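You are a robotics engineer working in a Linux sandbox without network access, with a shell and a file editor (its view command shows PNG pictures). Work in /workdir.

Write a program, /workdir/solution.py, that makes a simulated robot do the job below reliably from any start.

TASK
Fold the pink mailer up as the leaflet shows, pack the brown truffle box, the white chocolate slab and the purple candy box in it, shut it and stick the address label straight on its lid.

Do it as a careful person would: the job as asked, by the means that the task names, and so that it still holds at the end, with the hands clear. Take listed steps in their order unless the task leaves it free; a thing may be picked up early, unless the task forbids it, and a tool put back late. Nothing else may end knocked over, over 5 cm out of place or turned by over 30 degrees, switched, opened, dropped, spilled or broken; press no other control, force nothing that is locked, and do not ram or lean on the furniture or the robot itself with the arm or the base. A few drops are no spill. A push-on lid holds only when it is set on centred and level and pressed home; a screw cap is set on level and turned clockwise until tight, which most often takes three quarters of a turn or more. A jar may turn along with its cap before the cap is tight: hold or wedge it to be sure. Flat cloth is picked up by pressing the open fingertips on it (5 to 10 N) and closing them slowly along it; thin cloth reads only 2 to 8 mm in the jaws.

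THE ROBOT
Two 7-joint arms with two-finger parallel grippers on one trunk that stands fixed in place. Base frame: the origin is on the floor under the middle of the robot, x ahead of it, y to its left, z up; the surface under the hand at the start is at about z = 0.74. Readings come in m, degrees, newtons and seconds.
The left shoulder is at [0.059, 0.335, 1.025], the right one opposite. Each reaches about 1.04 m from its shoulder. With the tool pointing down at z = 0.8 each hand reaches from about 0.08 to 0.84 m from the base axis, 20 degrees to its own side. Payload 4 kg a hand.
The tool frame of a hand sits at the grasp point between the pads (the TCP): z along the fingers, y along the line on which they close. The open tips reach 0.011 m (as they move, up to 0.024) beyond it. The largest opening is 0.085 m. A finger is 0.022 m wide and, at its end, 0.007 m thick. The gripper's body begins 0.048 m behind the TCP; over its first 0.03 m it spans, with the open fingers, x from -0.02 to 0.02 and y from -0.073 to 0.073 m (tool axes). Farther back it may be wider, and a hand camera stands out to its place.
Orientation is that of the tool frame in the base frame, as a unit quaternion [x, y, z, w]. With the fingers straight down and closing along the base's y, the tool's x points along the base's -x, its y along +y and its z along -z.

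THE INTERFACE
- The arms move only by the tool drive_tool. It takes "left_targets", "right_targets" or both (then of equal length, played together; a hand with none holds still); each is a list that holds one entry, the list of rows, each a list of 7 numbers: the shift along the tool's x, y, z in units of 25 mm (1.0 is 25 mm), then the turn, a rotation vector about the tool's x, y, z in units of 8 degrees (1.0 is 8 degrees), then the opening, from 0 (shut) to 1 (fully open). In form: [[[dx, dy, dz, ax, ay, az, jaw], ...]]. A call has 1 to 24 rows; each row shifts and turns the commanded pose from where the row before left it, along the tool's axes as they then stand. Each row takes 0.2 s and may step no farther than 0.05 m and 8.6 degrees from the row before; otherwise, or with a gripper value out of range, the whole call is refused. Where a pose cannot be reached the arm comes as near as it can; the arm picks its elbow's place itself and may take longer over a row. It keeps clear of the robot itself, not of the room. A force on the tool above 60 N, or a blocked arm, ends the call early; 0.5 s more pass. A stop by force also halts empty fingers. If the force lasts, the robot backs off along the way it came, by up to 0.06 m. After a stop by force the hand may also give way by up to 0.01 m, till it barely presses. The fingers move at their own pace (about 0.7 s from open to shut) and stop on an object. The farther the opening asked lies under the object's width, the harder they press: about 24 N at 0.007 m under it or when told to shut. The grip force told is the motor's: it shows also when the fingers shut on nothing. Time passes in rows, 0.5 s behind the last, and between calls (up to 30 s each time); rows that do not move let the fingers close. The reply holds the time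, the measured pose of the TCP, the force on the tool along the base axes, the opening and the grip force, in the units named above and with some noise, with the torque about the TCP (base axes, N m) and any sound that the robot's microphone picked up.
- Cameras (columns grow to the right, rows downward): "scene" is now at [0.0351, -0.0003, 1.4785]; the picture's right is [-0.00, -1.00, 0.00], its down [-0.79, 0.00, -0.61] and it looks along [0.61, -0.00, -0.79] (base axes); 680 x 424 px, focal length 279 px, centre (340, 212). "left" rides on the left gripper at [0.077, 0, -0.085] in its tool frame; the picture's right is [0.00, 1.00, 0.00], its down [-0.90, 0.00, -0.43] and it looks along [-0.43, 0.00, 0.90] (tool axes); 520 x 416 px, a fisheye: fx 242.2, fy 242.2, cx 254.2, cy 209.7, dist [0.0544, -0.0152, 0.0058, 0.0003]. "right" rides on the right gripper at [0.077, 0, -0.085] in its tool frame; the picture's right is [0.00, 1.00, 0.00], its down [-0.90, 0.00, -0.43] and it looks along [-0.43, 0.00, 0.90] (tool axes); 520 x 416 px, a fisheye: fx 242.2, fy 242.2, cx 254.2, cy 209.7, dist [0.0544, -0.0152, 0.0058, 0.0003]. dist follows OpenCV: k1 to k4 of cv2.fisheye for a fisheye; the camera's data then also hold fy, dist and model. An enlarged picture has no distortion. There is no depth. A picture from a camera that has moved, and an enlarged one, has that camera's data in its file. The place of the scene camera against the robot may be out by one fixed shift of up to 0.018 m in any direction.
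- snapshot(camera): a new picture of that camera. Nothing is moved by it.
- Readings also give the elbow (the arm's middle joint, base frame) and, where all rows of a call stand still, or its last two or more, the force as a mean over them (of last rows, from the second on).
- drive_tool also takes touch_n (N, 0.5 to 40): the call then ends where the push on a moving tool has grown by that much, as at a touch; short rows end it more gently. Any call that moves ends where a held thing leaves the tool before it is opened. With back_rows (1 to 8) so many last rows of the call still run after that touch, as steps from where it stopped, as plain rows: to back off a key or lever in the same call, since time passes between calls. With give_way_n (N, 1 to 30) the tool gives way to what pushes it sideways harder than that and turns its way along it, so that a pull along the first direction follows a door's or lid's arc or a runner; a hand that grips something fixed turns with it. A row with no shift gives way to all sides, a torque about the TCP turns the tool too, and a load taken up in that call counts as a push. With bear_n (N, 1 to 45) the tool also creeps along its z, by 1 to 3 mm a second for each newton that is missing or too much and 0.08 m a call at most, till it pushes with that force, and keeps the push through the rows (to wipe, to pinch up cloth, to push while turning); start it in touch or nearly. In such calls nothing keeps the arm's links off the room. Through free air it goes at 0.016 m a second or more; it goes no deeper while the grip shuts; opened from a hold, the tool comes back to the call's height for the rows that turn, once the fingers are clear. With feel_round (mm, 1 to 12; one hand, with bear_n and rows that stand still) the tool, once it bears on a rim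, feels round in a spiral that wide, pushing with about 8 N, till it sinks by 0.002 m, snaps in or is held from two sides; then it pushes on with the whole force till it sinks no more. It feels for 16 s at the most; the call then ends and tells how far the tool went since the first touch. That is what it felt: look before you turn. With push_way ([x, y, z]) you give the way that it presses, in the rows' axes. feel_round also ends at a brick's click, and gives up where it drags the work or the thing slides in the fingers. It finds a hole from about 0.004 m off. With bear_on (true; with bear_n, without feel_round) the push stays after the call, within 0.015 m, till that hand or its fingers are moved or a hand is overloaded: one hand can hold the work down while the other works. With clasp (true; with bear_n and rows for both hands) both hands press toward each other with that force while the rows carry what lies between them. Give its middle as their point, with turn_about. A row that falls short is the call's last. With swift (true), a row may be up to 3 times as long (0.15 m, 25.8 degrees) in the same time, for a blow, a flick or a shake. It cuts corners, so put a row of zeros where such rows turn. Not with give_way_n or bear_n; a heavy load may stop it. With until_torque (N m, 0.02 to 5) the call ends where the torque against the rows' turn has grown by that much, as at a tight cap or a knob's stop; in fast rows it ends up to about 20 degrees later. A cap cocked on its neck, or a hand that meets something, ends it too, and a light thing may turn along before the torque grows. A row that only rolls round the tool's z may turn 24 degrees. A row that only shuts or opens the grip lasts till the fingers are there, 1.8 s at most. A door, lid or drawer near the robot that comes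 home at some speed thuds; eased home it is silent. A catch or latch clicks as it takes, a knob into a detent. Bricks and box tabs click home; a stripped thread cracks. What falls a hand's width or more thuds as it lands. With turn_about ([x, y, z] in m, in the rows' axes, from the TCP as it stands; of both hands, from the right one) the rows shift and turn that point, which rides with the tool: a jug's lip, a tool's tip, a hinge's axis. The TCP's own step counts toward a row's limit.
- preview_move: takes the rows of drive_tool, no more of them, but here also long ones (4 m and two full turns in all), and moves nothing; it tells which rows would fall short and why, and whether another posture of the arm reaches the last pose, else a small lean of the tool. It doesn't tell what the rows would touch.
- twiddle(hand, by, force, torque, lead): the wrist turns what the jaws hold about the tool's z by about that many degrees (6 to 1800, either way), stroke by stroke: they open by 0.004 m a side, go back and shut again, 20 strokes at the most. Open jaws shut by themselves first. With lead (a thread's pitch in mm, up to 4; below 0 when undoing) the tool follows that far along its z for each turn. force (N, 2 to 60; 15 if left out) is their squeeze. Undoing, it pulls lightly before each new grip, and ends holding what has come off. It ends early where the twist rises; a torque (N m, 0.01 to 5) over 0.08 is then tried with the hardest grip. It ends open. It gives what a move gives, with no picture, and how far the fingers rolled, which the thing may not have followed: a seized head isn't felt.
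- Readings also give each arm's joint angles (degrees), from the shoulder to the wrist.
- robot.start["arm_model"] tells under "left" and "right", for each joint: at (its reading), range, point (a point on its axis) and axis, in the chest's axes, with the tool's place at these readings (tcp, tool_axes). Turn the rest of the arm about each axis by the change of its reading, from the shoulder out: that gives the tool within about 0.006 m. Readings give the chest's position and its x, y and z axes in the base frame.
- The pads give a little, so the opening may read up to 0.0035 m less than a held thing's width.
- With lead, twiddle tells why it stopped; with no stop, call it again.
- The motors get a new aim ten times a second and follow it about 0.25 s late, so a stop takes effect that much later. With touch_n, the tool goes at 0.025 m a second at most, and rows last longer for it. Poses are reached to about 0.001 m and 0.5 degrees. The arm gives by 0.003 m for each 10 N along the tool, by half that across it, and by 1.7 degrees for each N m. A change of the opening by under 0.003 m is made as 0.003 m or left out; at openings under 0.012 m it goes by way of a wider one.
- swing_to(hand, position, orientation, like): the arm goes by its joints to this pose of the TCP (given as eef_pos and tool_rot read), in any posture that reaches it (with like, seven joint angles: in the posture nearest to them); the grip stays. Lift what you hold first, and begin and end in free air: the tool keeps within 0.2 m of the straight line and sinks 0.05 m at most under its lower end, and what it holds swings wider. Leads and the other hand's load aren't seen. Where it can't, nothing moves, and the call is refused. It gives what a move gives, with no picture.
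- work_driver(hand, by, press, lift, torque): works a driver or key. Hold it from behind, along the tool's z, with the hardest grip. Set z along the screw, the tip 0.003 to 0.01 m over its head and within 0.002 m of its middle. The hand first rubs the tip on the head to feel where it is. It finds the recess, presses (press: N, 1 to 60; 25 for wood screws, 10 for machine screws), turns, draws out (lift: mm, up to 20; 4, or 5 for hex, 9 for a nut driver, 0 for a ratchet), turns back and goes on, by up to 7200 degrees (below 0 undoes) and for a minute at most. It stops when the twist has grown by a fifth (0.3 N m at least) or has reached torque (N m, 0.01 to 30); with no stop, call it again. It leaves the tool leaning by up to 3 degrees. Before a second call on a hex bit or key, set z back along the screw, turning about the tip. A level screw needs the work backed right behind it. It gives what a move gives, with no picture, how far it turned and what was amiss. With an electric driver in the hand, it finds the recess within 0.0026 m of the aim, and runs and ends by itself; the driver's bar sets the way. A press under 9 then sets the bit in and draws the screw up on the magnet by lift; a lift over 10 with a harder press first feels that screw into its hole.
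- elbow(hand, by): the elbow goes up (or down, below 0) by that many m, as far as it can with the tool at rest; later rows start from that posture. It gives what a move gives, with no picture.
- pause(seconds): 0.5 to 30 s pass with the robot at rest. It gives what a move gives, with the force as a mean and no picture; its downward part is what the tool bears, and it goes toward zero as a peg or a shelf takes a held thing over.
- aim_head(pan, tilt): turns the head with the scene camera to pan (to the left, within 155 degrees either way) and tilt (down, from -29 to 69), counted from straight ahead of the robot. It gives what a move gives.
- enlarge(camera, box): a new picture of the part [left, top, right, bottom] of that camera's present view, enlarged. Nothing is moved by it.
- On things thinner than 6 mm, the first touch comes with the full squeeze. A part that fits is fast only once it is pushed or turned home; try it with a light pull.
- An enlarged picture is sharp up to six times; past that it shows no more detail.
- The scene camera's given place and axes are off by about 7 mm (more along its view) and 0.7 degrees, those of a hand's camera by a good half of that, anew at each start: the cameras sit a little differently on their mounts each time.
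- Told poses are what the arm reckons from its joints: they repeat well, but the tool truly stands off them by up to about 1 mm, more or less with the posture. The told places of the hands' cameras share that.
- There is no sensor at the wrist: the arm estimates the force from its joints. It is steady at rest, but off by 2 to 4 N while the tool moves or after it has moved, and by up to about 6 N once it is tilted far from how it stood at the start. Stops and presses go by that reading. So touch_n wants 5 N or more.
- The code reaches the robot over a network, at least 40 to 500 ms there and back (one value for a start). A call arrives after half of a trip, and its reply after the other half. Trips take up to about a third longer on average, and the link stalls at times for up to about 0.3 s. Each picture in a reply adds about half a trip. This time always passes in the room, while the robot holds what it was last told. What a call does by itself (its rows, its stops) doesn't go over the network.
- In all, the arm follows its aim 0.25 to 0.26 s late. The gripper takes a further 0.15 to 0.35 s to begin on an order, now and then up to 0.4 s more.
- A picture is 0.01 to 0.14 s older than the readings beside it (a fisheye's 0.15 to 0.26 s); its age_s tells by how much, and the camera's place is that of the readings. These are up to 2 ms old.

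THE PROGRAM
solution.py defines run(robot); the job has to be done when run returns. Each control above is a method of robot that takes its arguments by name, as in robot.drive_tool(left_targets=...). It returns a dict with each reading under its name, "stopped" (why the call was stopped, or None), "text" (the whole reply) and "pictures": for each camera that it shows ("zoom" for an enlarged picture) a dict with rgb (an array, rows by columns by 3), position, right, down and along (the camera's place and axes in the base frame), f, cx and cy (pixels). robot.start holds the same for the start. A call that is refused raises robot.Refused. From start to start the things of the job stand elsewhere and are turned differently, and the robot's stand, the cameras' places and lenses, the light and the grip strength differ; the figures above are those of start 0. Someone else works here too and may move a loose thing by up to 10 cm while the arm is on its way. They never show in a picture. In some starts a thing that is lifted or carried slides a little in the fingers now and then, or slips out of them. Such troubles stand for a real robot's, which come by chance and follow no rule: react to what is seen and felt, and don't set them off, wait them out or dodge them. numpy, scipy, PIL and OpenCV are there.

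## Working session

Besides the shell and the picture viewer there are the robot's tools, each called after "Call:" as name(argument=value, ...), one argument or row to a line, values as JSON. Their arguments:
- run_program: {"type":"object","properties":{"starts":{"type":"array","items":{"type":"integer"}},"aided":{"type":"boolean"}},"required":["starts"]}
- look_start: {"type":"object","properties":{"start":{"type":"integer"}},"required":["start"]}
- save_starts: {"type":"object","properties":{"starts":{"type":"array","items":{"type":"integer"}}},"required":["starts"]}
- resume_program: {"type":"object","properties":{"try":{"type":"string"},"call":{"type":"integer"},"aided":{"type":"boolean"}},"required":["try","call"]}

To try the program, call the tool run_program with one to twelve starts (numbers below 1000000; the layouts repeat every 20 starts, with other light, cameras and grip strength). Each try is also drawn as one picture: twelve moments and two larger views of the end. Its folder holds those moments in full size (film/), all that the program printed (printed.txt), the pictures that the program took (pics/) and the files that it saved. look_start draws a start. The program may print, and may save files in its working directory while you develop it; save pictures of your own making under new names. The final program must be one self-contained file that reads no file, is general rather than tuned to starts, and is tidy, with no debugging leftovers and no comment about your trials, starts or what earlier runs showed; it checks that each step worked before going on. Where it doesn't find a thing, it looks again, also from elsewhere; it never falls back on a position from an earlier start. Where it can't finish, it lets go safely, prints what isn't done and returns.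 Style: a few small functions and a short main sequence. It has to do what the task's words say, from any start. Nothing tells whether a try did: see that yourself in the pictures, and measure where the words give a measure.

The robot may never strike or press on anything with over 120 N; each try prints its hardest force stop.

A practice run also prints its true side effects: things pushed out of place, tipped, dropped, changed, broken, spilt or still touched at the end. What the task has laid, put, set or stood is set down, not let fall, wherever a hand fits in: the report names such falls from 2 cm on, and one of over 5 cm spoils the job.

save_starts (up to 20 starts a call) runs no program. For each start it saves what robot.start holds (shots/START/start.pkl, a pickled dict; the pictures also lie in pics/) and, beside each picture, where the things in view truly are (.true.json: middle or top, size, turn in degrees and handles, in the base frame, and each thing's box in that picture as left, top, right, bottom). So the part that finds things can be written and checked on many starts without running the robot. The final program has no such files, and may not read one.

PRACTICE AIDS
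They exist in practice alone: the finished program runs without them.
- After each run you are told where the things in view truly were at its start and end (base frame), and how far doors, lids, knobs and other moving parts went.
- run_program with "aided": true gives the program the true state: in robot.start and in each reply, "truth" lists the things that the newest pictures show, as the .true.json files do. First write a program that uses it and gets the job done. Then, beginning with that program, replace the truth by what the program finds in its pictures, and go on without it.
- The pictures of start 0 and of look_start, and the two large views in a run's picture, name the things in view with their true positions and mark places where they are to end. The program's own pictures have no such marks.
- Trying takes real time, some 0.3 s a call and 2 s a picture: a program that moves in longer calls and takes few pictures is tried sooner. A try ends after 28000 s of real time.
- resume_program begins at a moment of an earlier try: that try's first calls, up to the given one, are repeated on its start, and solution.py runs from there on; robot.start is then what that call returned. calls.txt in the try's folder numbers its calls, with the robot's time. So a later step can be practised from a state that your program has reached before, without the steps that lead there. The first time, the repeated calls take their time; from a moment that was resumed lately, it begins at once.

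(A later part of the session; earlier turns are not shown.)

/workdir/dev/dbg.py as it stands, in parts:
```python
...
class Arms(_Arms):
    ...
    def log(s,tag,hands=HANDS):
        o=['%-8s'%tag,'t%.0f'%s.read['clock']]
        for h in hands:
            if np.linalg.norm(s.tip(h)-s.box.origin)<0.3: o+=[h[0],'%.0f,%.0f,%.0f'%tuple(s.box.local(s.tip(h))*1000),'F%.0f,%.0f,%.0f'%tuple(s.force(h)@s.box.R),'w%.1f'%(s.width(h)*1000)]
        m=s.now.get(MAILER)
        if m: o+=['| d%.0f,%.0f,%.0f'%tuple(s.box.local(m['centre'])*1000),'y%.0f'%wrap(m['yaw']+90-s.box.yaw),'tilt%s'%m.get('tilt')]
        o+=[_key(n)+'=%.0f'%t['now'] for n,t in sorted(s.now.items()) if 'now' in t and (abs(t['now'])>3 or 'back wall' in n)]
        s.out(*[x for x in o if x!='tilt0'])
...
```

View /workdir/runs/062_start136/film.png

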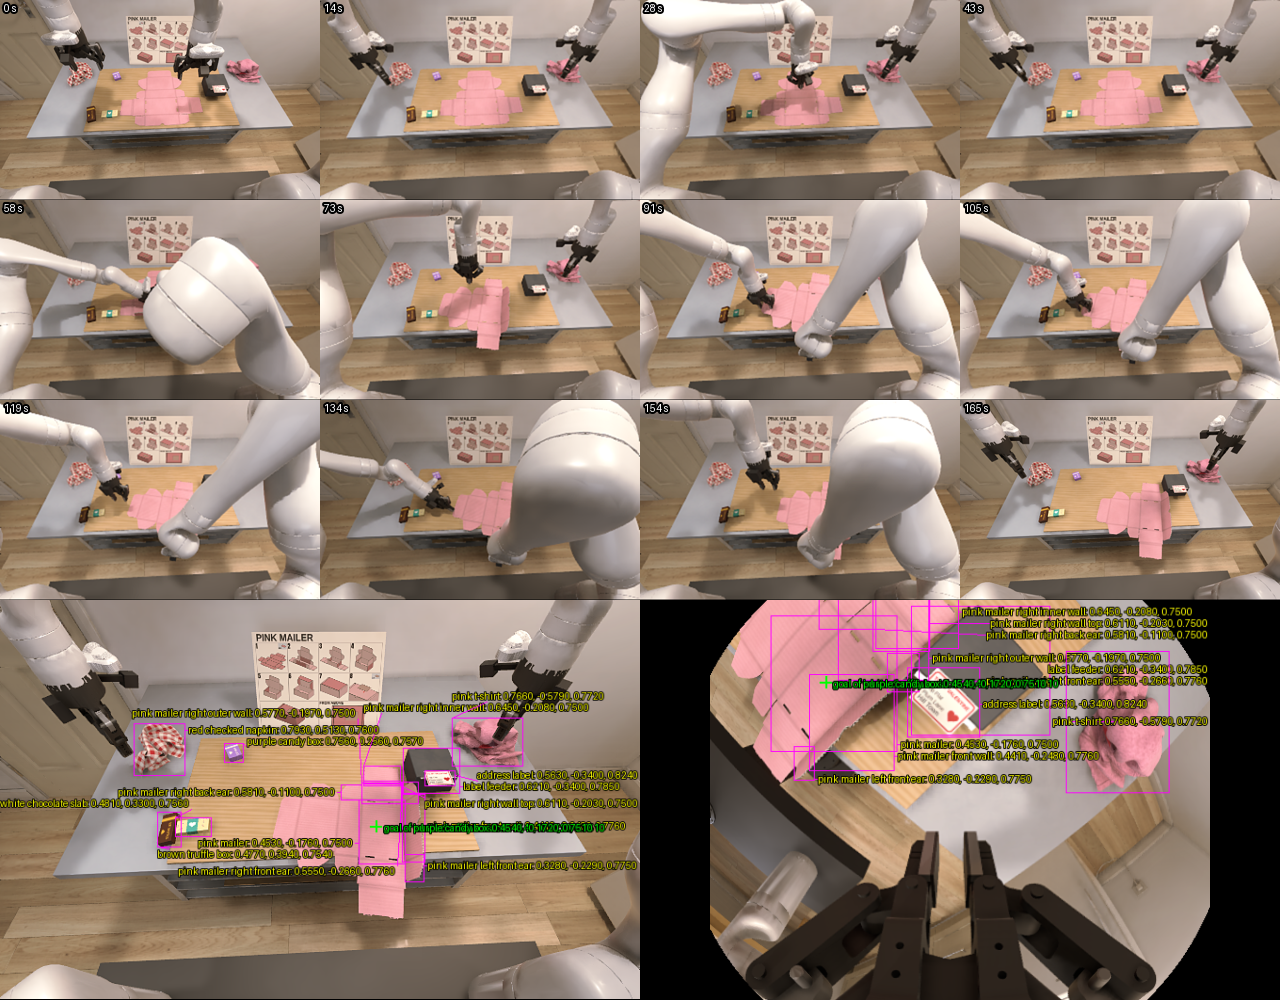

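```bash
cd /workdir; python3 - <<'E'
import glob,re,numpy as np
for f in sorted(glob.glob('runs/0[456]*/log.txt')):
    L=open(f).read().split('\n'); last=''
    for i,l in enumerate(L):
        m=re.match(r'\s+see (\w+) (\w+) [\d.]+ [\d.]+s (MISSED )?(err \S+ )?was (\S+)',l)
        if not l.startswith('  '): last=l.split()[0] if l else last
        if m and int(m.group(1)[:2])>6:
            w=[float(x) for x in m.group(5).split(',')]
            if np.hypot(*w[:2])>25 and (m.group(2) in('mailer','label')): print(f[5:-8],last,l.strip()[:100])
E
for s in 129 134 137 123; do echo == $s; grep -A9 'clear edge' runs/062_start$s/log.txt | grep -E 'clear edge|lift|pinch' | cut -c1-150; grep -E '^items' runs/062_start$s/log.txt | tail -1;  grep -E '^  label wiped' runs/062_start$s/log.txt | cut -c1-70; done; python3 dev/odd.py 062 | grep -v ' see ' | cut -c1-160
```

```text
047_start0 shut see 34r label 0.279 0.1s MISSED was 25.4,20.9,-71.0
047_start0 shut see 35r label 0.317 0.1s MISSED was -30.1,16.1,78.0
047_start0 shut see 36r label 0.306 0.1s MISSED was 18.5,55.1,1.0
047_start0 shut see 37r label 0.315 0.1s MISSED was -48.2,37.9,39.0
047_start1 shut see 36r label 0.372 0.1s MISSED was 27.1,20.1,-70.0
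047_start1 shut see 37r label 0.287 0.1s MISSED was -33.8,7.3,85.0
047_start1 shut see 38r label 0.311 0.0s MISSED was -8.1,55.9,24.0
047_start1 shut see 39r label 0.849 0.0s MISSED was -49.7,34.8,43.0
058_start91 rest see 10l mailer 0.60 0.7s err -4.5,1.4,-1.0 was 57.3,17.1,18.5 front=57 back=83 lid=-1
058_start91 NOTE see 14r mailer 0.68 0.8s err -11.5,-1.5,0.0 was -64.2,8.6,-18.0 front=58 back=87 lid=0
062_start136 pinch see 14l mailer 0.91 0.2s err 2.7,0.2,-0.3 was 36.5,-5.4,1.0 front=54
062_start136 pinch see 17l mailer 0.90 0.2s err 1.5,0.7,-0.0 was 30.7,-3.0,0.8 front=54
== 129
clear edge white chocolate slab 0.01
lift     t89 l 240,46,38 F12,-4,8 w54.1 r -16,149,7 F-7,4,38 w0.0 | d-3,-3,2 y-0 BW=-0 FW=54 TF=43
pinch    t93 l 243,51,22 F-4,0,2 w3.2 r -15,149,7 F-6,4,38 w0.0 | d-2,-4,2 y-0 BW=-0 FW=54 TF=43
clear edge purple candy box 0.02
lift     t176 l -22,179,46 F1,13,12 w54.4 r -56,-47,38 F-1,-0,19 w3.2 | d1,-1,2 y0 FW=89 LBE=89 LFE=90 LIW=36 LWT=9
pinch    t180 l -22,182,27 F0,-7,1 w3.2 r -56,-47,38 F-2,0,18 w3.2 | d1,-1,1 y0 BW=81 FW=89 LBE=89 LFE=90 LIW=34 LOW=3 LWT=10
items [('truffle', 4, -43, 12, -5, 0), ('chocolate', 8, 40, 11, -2, 0), ('candy', 2, -1, 12, -3, 0)]
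  label wiped t551 [ 1.5 -3.5 -2.7] yaw 0.32 tilt 2 True R [   9.2 -36
== 134
clear edge brown truffle box 0.02
lift     t173 l -21,179,46 F0,14,13 w52.8 r -55,-48,40 F2,-4,25 w3.2 | d2,-2,2 y-0 FW=89 LBE=90 LFE=88 LIW=40 LWT=6
pinch    t177 l -20,181,27 F-2,-9,3 w2.9 r -55,-48,40 F2,-3,26 w3.2 | d1,-0,1 y-0 FW=89 LBE=90 LFE=88 LIW=35 LWT=8
items [('truffle', 5, -42, 12, -1, 0), ('chocolate', 6, 43, 11, -4, 0), ('candy', 7, -1, 12, 0, 0)]
  label wiped t554 [ 0.6 -1.7 -2.5] yaw 0.54 tilt 2 True R [   4.9 -30
== 137
clear edge brown truffle box 0.02
lift     t85 l 238,47,39 F15,-1,7 w52.0 r -15,149,6 F-5,4,41 w0.0 | d-5,0,2 y-1 BW=-0 FW=55 TF=43
pinch    t89 l 243,51,24 F-2,1,1 w3.2 r -15,148,6 F-4,3,41 w0.0 | d-5,0,2 y-1 BW=-0 FW=55 TF=45
clear edge brown truffle box 0.02
lift     t174 l -21,180,44 F-2,13,10 w52.0 r -61,-52,39 F-1,-4,26 w3.2 | d-1,-3,1 y-0 FW=89 LBE=91 LFE=88 LIW=35 LWT=9
pinch    t178 l -22,181,26 F1,-8,-1 w2.8 r -61,-52,39 F-1,-3,25 w3.2 | d-1,-3,1 y-0 BW=81 FW=89 LBE=91 LFE=88 LIW=35 LWT=11
items [('truffle', 5, -44, 12, -5, 0), ('chocolate', 4, 43, 11, -1, 0), ('candy', 3, 2, 12, -1, 0)]
  label wiped t516 [ 2.9 -2.1 -2.7] yaw -0.9 tilt 2 True R [  -9.4 -35
== 123
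clear edge brown truffle box 0.02
lift     t165 l -20,180,45 F-2,16,12 w53.6 r -60,-51,38 F3,-3,23 w3.2 | d-1,-1,2 y-0 FW=89 LBE=92 LFE=88 LIW=39 LWT=6
pinch    t169 l -20,181,27 F-1,-5,0 w2.8 r -60,-50,38 F3,-2,23 w3.2 | d-2,-1,1 y-0 BW=81 FW=89 LBE=92 LFE=88 LIW=34 LOW=3 LWT=9
items [('truffle', 4, -42, 12, -3, 0), ('chocolate', 6, 44, 11, -3, 0), ('candy', 7, 1, 12, 0, 0)]
  label wiped t516 [ 3.2 -2.  -2.9] yaw -0.48 tilt 2 True R [  -9.1 -2
== 062_start123 touch 0.1 onx3 
NOTE t467 stopped in row 6 (left hand): the held thing left the tool
== 062_start129 touch -0.1 onx3 
NOTE t500 stopped in row 1 (left hand): the held thing left the tool
== 062_start133 touch -0.6 squeezex9 outerx3 
NOTE t165 stopped in row 3 (left hand): the held thing left the tool
NOTE t230 stopped in row 6 (left hand): the held thing left the tool
NOTE t257 stopped in row 6 (left hand): the held thing left the tool
NOTE t271 left hand out of reach, approached as far as the arm can: row 1 (row 1: the arm can't take that pose from this posture; short by 0.0 m and 3.0 degrees
NOTE t283 stopped in row 6 (left hand): the held thing left the tool
== 062_start134 touch -0.3 onx3 
== 062_start136 touch -0.1 liftx5 
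== 062_start137 touch -0.1 onx3 
```

```bash
cd /workdir && cp -r src old/src_1725 && cat mk.sh && ./mk.sh final && wc solution.py && awk 'length>150' solution.py | wc -l && grep -n -i "dev\b\|truth\|debug" solution.py; python3 -m pyflakes solution.py 2>/dev/null; ls
```

```text
#!/bin/bash
# dev build: sources + truth logging (+ extra files); "./mk.sh final" strips all of it
cd /workdir
if [ "$1" = final ]; then cat src/[a-i]_*.py | grep -v '#dev$' > solution.py; else cat src/[a-i]_*.py dev/dbg.py "$@" > solution.py; fi
python3 -c "import ast;ast.parse(open('solution.py').read())"
 1443  9497 74569 solution.py
1
dev
lg.sh
mk.sh
old
pics
runs
shots
sl.sh
solution.py
src
start0
```

```bash
cd /workdir && sed -n 1,420p solution.py
```

```text
import re

import cv2
import numpy as np
from scipy.optimize import least_squares
from scipy.spatial.transform import Rotation

HANDS = ("left", "right")
DOWN = np.diag([-1.0, 1.0, -1.0])
TIP = 0.024                                   # shut fingertips beyond the TCP
OPEN = 0.085
SIDE = {"left": 1, "right": -1}
ELBOW_UP = [-10, 25, -40, 85, 15, 80, 55]     # postures: joint angles from the shoulder to the wrist
ELBOW_OUT = [-42, 65, -66, 90, -5, 50, 90]
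LOWEST_ROLL = {"left": -40.0, "right": -320.0}  # each wrist rolls through one turn from here


class Failed(Exception):
    """A step did not work and cannot be mended."""


def vec(*a):
    return np.array(a, float)


def unit(deg):
    return vec(np.cos(np.radians(deg)), np.sin(np.radians(deg)), 0)


def polar(radius, deg):
    return radius * unit(deg)[:2]


def turn(axis, deg):
    return Rotation.from_rotvec(np.radians(deg) * np.asarray(axis, float)).as_matrix()


def rz(deg):
    return turn((0, 0, 1), deg)


def wrap(deg, period=360):
    return (deg + period / 2) % period - period / 2


def other(hand):
    return HANDS[hand == "left"]


def attitude(roll, lean=0.0, toward=0.0):
    """Tool pointing down, rolled about the vertical, its wrist then leant toward an azimuth."""
    return turn(unit(toward + 90), lean) @ rz(roll) @ DOWN


def split_attitude(hand, R):
    """The lean (rotation vector) and the roll of an attitude, in degrees."""
    axis = np.cross((0, 0, 1), -R[:, 2])
    lean = axis / (np.linalg.norm(axis) + 1e-12) * np.degrees(np.arccos(np.clip(-R[2, 2], -1, 1)))
    flat = turn(lean, -1) @ R @ DOWN
    low = LOWEST_ROLL[hand]
    return lean, (np.degrees(np.arctan2(flat[1, 0], flat[0, 0])) - low) % 360 + low


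def finger_reach(width):
    """How far the fingertips reach beyond the TCP at an opening."""
    return float(np.interp(width, [0, .02, .034, .05, .065, .075, .085],
                           [.024, .0238, .023, .0208, .0176, .0147, .011]))


def shoulder(hand):
    return vec(0.059, 0.335 * SIDE[hand], 1.025)


def strain(hand, wrist, near=0.29, far=0.69):
    """How far a wrist is from the span of distances to its shoulder in which the arm moves freely."""
    reach = np.linalg.norm(wrist - shoulder(hand))
    return max(near - reach, 0, reach - far)


def wrist_at(pose):
    return pose[0] - 0.334 * pose[1][:, 2]


def viewing(hand, point, roll, distance):
    """An easy pose from which a hand's camera sees a point at a distance, clear of the open fingers."""
    x, y, _ = shoulder(hand) - point
    attitudes = [attitude(roll, lean, np.degrees(np.arctan2(y, x))) for lean in sorted(range(-20, 41, 4), key=abs)]
    poses = [(point - R @ (distance * vec(-0.225, 0, 0.974) + (0.077, 0, -0.109)), R, None) for R in attitudes]
    return min(poses, key=lambda pose: strain(hand, wrist_at(pose), 0.47, 0.68))


def parked(hand):
    return vec(0.52, 0.40 * SIDE[hand], 0.97), attitude(135 * SIDE[hand]), None


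def raised(pose, by):
    return (pose[0] + (0, 0, by), *pose[1:])


def stay(pose, seconds):
    return [pose] * round(seconds / 0.2)


def jaws(width, seconds=0.8):
    """Rows in which only the fingers move."""
    return stay((None, None, width), seconds)


class Frame:
    """A level frame on the board; it turns poses given in it into base-frame poses."""

    def __init__(self, origin, yaw):
        self.origin, self.yaw, self.R = np.array(origin, float), yaw, rz(yaw)

    def point(self, *p):
        return self.origin + self.R @ vec(*p)

    def local(self, p):
        return (np.asarray(p) - self.origin) @ self.R

    def near(self, place, distance, angle):
        """Whether another place, seen from above, is within a distance and (either way round) an angle of this one."""
        return np.linalg.norm(self.local(place.origin)[:2]) < distance and abs(wrap(place.yaw - self.yaw, 180)) < angle

    def pose(self, p, R, width=None, spot=(0, 0, TIP)):
        """The pose that puts a spot of the tool (its shut tip, by default) at p."""
        R = self.R @ R
        return self.point(*p) + R @ (vec(0, 0, TIP) - spot), R, width


class Arms:
    """Moves the hands through poses (tip point, attitude, opening) and keeps the readings."""

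    def __init__(self, robot):
        self.robot, self.read, self.aim, self.clicks = robot, {}, {}, 0
        self.note(robot.pause(seconds=0.5))
        for hand in HANDS:
            self.aim[hand] = (self.tip(hand), self.rot(hand), min(OPEN, self.width(hand)))

    def note(self, reply):
        self.read.update(reply)
        self.clicks += reply["text"].count("click")
        return reply

    def rot(self, hand):
        return Rotation.from_quat(self.read[hand + "_tool_rot"]).as_matrix()

    def tip(self, hand):
        return self.read[hand + "_eef_pos"] + TIP * self.rot(hand)[:, 2]

    def width(self, hand):
        return self.read[hand + "_gripper_width"]

    def steps(self, hand, way, step, swing):
        out, (p, R, width) = [], self.aim[hand]
        for goal in way:
            p1, R1, width = (new if new is not None else old for new, old in zip(goal, (p, R, width)))
            (lean, roll), (lean1, roll1) = split_attitude(hand, R), split_attitude(hand, R1)
            angle = np.hypot(np.linalg.norm(lean1 - lean), roll1 - roll)
            n = int(np.ceil(max(np.linalg.norm(p1 - p) / step, angle / swing, 1) - 1e-6))
            for t in np.arange(1, n + 1) / n:
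                out.append((p + t * (p1 - p),
                            turn(lean + t * (lean1 - lean), 1) @ rz(roll + t * (roll1 - roll)) @ DOWN, width))
            p, R = p1, R1
        return out

    def rows(self, hand, steps):
        out = []
        for p1, R1, width in steps:
            p, R, _ = self.aim[hand]
            shift = R.T @ (p1 - TIP * R1[:, 2] - p + TIP * R[:, 2]) / 0.025
            spin = Rotation.from_matrix(R.T @ R1).as_rotvec(degrees=True) / 8
            out.append([float(x) for x in (*shift, *spin, width / OPEN)])
            self.aim[hand] = (p1, R1, width)
        return out

    def move(self, ways, step=0.04, carrying=False, patience=8, **options):
        """Plays a list of poses for each hand named; tells whether they all ran to their end."""
        swing = 20 if options.get("swift") else 7.5
        plans = {hand: self.steps(hand, way, step, swing) for hand, way in ways.items()}
        count = max(map(len, plans.values()))
        plans = {hand: plan + plan[-1:] * (count - len(plan)) for hand, plan in plans.items()}
        for first in range(0, count, 24):
            targets = {hand + "_targets": [self.rows(hand, plan[first:first + 24])] for hand, plan in plans.items()}
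            reply = self.note(self.robot.drive_tool(**targets, **options))
            stop, short = reply["stopped"], [hand for hand in HANDS if hand + " hand out of reach" in reply["text"]]
            if not (stop or short):
                continue
            told = re.search(r"row (\d+)", stop or reply["text"])
            row = min(first + (int(told.group(1)) if told else 24), count) - 1
            self.aim.update({hand: plan[row] for hand, plan in plans.items()})
            # a stop also takes the push off a hand that holds the work down, so that hand is aimed anew
            rest = {hand: plans[hand][row + (not stop):] if hand in plans else [self.aim[hand]] for hand in HANDS}
            for hand in HANDS if stop else short:
                self.aim[hand] = (self.tip(hand), self.rot(hand), self.aim[hand][2])
            harmless = not stop or "left the tool" in stop and not carrying
            return bool(harmless and patience and all(rest.values())) and self.move(rest, step, carrying, patience - 1, **options)
        return True

    def go(self, hand, *way, **options):
        return self.move({hand: way}, **options)

    def fly(self, ways):
        """Quick moves through free air."""
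        return self.move({hand: [*way, way[-1]] for hand, way in ways.items()}, step=0.1, swift=True)

    def swing(self, hand, pose, posture):
        """Takes a hand to a pose in free air, and its arm into a posture from which the next poses can be reached."""
        p, R, _ = pose
        try:
            self.note(self.robot.swing_to(hand=hand, position=(p - TIP * R[:, 2]).tolist(),
                                          orientation=Rotation.from_matrix(R).as_quat().tolist(), like=posture))
            self.aim[hand] = (self.tip(hand), self.rot(hand), self.aim[hand][2])
        except self.robot.Refused:
            self.fly({hand: [pose]})

    def park(self, hand):
        self.swing(hand, parked(hand), ELBOW_UP)

    def holds(self, hand, thickness):
        """Whether a hand's fingers have stopped on something this thick."""
        return -max(0.0015, 0.1 * thickness) < self.width(hand) - thickness < 0.003

    def shifted(self, hand, by, width=None):
        return self.aim[hand][0] + by, None, width

    def backed(self, hand, by, width=None):
        """The present pose, drawn back along the fingers."""
        return self.shifted(hand, -by * self.aim[hand][1][:, 2], width)


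# The mailer's frame: origin under the middle of its floor, x toward the lid, y to the left.
CARD = 0.003
HALF_X, HALF_Y = 0.0565, 0.093        # hinges round the floor
WALL, BACK, LID, FLAP = 0.0625, 0.0635, 0.109, 0.056
OUTER, RIM, INNER = 0.063, 0.007, 0.061
EAR_Y, WING_Y = 0.090, 0.082
HEIGHT = 0.0668                       # of the shut mailer
DOUBLE = 0.010                        # thickness of a finished side wall
BOARD = (0.46, 0.8, 0.008)


def outline(*corners):
    """Points all along the edges of a polygon."""
    corners = np.array(corners, float)
    points = np.vstack([np.linspace(a, b, int(np.linalg.norm(b - a) / 0.006) + 1, endpoint=False)
                        for a, b in zip(corners, np.roll(corners, -1, 0))])
    return np.c_[points, np.zeros(len(points))]


def mirrored(*half):
    return outline(*half, *[(x, -y) for x, y in half[::-1] if y])


def blank_panels():
    """Each panel's parent, its hinge's place and outward direction on that parent, and its outline."""
    panels = {"floor": (None, (0, 0), 0, mirrored((-HALF_X, HALF_Y), (HALF_X, HALF_Y))),
              "front": ("floor", (-HALF_X, 0), 180, mirrored((0, EAR_Y), (WALL, EAR_Y), (WALL, 0.01), (WALL - 0.007, 0.007), (WALL - 0.01, 0))),
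              "back": ("floor", (HALF_X, 0), 0, mirrored((0, EAR_Y), (BACK, EAR_Y))),
              "lid": ("back", (BACK, 0), 0, mirrored((0, WING_Y), (LID, WING_Y))),
              "flap": ("lid", (LID, 0), 0, mirrored((0, 0.078), (0.034, 0.078), (0.049, 0.0715), (FLAP, 0.057)))}
    ear = vec((0, 0.0025), (0.051, 0.0025), (0.051, 0.044), (0.028, 0.058), (0, 0.06))
    wing = vec((0, 0.001), (0.018, 0.008), (0.035, 0.022), (0.053, 0.048), (0.053, 0.084), (0, 0.102))
    for hand, side in SIDE.items():
        panels.update({hand + " front ear": ("front", (0, -side * EAR_Y), -90 * side, outline(*ear * (1, side))),
                       hand + " back ear": ("back", (0, side * EAR_Y), 90 * side, outline(*ear * (1, -side))),
                       hand + " wing": ("lid", (0, side * WING_Y), 90 * side, outline(*wing * (1, -side))),
                       hand + " outer": ("floor", (0, side * HALF_Y), 90 * side, mirrored((0, HALF_X), (OUTER, HALF_X))),
                       hand + " rim": (hand + " outer", (OUTER, 0), 0, mirrored((0, 0.054), (RIM, 0.054))),
                       hand + " inner": (hand + " rim", (RIM, 0), 0, mirrored((0, 0.053), (INNER, 0.0515)))})
    return panels


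PANELS = blank_panels()


def faces(box, folds, eye):
    """The outlines of the panels' faces that are turned toward an eye, for angles of the creases."""
    places, out = {None: (box.point(0, 0, CARD / 2), box.R)}, []
    for name, (parent, (x, y), outward, points) in PANELS.items():
        p, R = places[parent]
        (c, s, _), (cf, sf, _) = unit(outward), unit(folds.get(name, 0))
        p, R = places[name] = p + R @ (x, y, 0), R @ vec((c * cf, -s, -c * sf), (s * cf, c, -s * sf), (sf, 0, cf))
        out.append(p + points @ R.T + R[:, 2] * np.copysign(CARD / 2, (eye - p) @ R[:, 2]))
    return out


def tones(rgb):
    """Brightness, redness and blueness, on scales on which the light only adds an offset."""
    r, g, b = cv2.split(np.log(rgb.astype(np.float32) + 4))
    return cv2.merge([0.6 * g, r - g, b - g])


class View:
    """A hand camera's fisheye picture, sorted by colour. A mount (m, degrees) mends the camera's told place."""

    def __init__(self, pic, mount):
        self.pic, self.calibrated = pic, mount.any()
        self.remount(mount)
        rgb = cv2.GaussianBlur(pic["rgb"].astype(np.float32), (0, 0), 0.7)
        self.tones = tones(rgb)
        (r, g, b), (_, red, blue) = cv2.split(rgb), cv2.split(self.tones)
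        self.tints = r + b - 2 * g, b - g      # both drop from card to wood, the second even where the card glares white
        self.purple = (blue > 0.15) & (blue > 0.75 * red) & (red > 0.05) & (b > 45)
        self.pink = (red + blue > 0.15) & (blue > -0.35) & (r > 45) & ~self.purple
        self.glare = (r > 246) & (blue > -0.09) & ~self.purple
        self.wood = (blue < -0.15) & (red > 0) & (g > 66) & ~self.pink
        self.dark = (g < 0.6 * np.percentile(g[:240, 100:420], 80)) & (blue > -0.3) & ~self.pink & ~self.purple

    def remount(self, mount):
        axes = np.stack([self.pic[key] for key in ("right", "down", "along")], 1)
        self.eye, self.axes = self.pic["position"] + axes @ mount[:3], axes @ turn(mount[3:], 1)

    def bent(self, angle):
        return angle * np.polyval([*self.pic["dist"][::-1], 1], angle ** 2)

    def pixels(self, points):
        x, y, z = np.moveaxis((points - self.eye) @ self.axes, -1, 0)
        radius = np.hypot(x, y) + 1e-12
        scale = self.bent(np.minimum(np.arctan2(radius, z), 1.6)) / radius
        return np.stack([self.pic["cx"] + self.pic["f"] * scale * x, self.pic["cy"] + self.pic["fy"] * scale * y], -1)

    def ground(self, pixel, z):
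        """Where the ray of a pixel meets a height."""
        way = (np.asarray(pixel) - (self.pic["cx"], self.pic["cy"])) / (self.pic["f"], self.pic["fy"])
        angles, radius = np.linspace(0, 1.6, 400), np.linalg.norm(way) + 1e-12
        angle = np.interp(radius, self.bent(angles), angles)
        ray = self.axes @ (*way * np.sin(angle) / radius, np.cos(angle))
        return self.eye + ray * (z - self.eye[2]) / min(ray[2], -0.05)

    def drawn(self, outlines):
        """The mask that these outlines fill."""
        mask = np.zeros(self.pink.shape, np.uint8)
        for points in outlines:
            cv2.fillPoly(mask, [np.round(self.pixels(points) * 8).astype(np.int32)], 1, shift=3)
        return mask


def sample(image, pixels):
    return cv2.remap(image.astype(np.float32), np.asarray(pixels, np.float32), None, cv2.INTER_LINEAR)


def card_edges(view, outlines, span):
    """Finds the model's silhouette in a view: the points' numbers, their normals, and where the edges are seen."""
    mask = view.drawn(outlines)
    rings = [view.pixels(points) for points in outlines]
    pixels, along = np.vstack(rings), np.vstack([np.roll(ring, -1, 0) - np.roll(ring, 1, 0) for ring in rings])
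    normals = along[:, ::-1] * (1, -1) / (np.linalg.norm(along, axis=1, keepdims=True) + 1e-9)

    def across(image, offsets):
        return sample(image, pixels[:, None] + normals[:, None] * np.asarray(offsets)[:, None])
    covered = across(mask, (-5, -2.5, 2.5, 5)) > 0.5
    behind, ahead = covered[:, :2].any(1), covered[:, 2:].any(1)
    normals[ahead] *= -1
    offsets = np.arange(-span, span + 0.1, 0.5)
    step = np.maximum(*[sum(across(tint, offsets - by) - across(tint, offsets + by) for by in (0.75, 1.5)) / 2 for tint in view.tints])
    free = ~(view.pink | view.glare | view.dark | view.purple)
    fits = (across(view.pink | view.glare, offsets - 2.5) > 0.5) & (across(free, offsets + 6) > 0.5) & (across(view.pink, offsets + 3) < 0.5)
    score = step * fits * (1 - 0.3 * abs(offsets) / span)
    best = np.argmax(score, 1)
    peak = np.maximum(step - 0.7 * score.max(1, keepdims=True), 1e-9) * (abs(offsets - offsets[best, None]) <= 1.5)
    open_to_view = (behind != ahead) & (across(~view.dark, (-4, 6)).min(1) > 0.5)
    found = np.flatnonzero((behind != ahead) & (score.max(1) > 10))
    return found, normals[found], (pixels + normals * (peak @ offsets / peak.sum(1))[:, None])[found], open_to_view.sum()


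def fit_mailer(views, box, folds, mount=None):
    """Fits the mailer's place, its loose creases (angle, spread) and, if given, the camera's mount to some views.

    Gives the place, the angles and the share of the silhouette in view that agrees with them."""
    loose = [name for name, (_, spread) in folds.items() if spread]
    spreads = vec(0.005, 0.005, 2, *[folds[name][1] for name in loose], *([0.004] * 3 + [0.4] * 3) * (mount is not None))

    def model(x):
        x = x * spreads
        angles = {name: angle for name, (angle, _) in folds.items()}
        angles.update({name: angles[name] + by for name, by in zip(loose, x[3:])})
        if mount is not None:
            mount[:] = x[-6:]
            for view in views:
                view.remount(mount)
        return Frame(box.origin + (x[0], x[1], 0), box.yaw + x[2]), angles

    def misses(x):
        place, angles = model(x)
        return np.hstack([((view.pixels(np.vstack(faces(place, angles, view.eye))[found]) - seen) * normals).sum(1)
                          for view, (found, normals, seen, _) in zip(views, edges)])

    def cost(x, scale):
        miss = misses(x) / scale
        return np.r_[miss / (1 + miss ** 2) ** 0.4, x * np.r_[[0.3] * 3, [1] * (len(x) - 3)]]
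    x = np.zeros(len(spreads))
    for span in (16, 10, 5, 3, 3):
        place, angles = model(x)
        edges = [card_edges(view, faces(place, angles, view.eye), span) for view in views]
        if min(len(found) for found, *_ in edges) < 20:
            return place, angles, 0.0
        x = least_squares(cost, x, args=(max(1.0, span / 4),), max_nfev=8).x
    return *model(x), float((abs(misses(x)) < 2).sum() / max(40, sum(edge[3] for edge in edges)))


def search_mailer(view, board, folds):
    """Places at which the mailer would cover the pink of a view, the likeliest first."""
    on_board = view.drawn([board.origin + mirrored((-0.22, 0.38), (0.22, 0.38))]) > 0
    seen = cv2.morphologyEx((view.pink | view.glare & on_board).astype(np.uint8), cv2.MORPH_OPEN, np.ones((3, 3)))
    count, labels = cv2.connectedComponents(cv2.dilate(seen, np.ones((5, 5))))
    seen = (labels == np.argmax(np.bincount(labels[on_board & (seen > 0)], minlength=count))) & (seen > 0)
    angles, shown, out = {name: angle for name, (angle, _) in folds.items()}, ~view.dark, []

    def middle(mask):
        m = cv2.moments(mask.astype(np.uint8))
        return view.ground(vec(m["m10"], m["m01"]) / max(m["m00"], 1), board.origin[2])
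    for yaw in range(0, 360, 10) if seen.any() else ():
        box = Frame(middle(seen), yaw)
        for _ in range(4):
            mask = (view.drawn(faces(box, angles, view.eye)) > 0) & shown
            box = Frame(box.origin + 0.9 * (middle(seen) - middle(mask)), yaw)
        out.append(((mask & seen).sum() / (mask | seen).sum(), box))
    return [box for _, box in sorted(out, key=lambda pair: -pair[0])]
```

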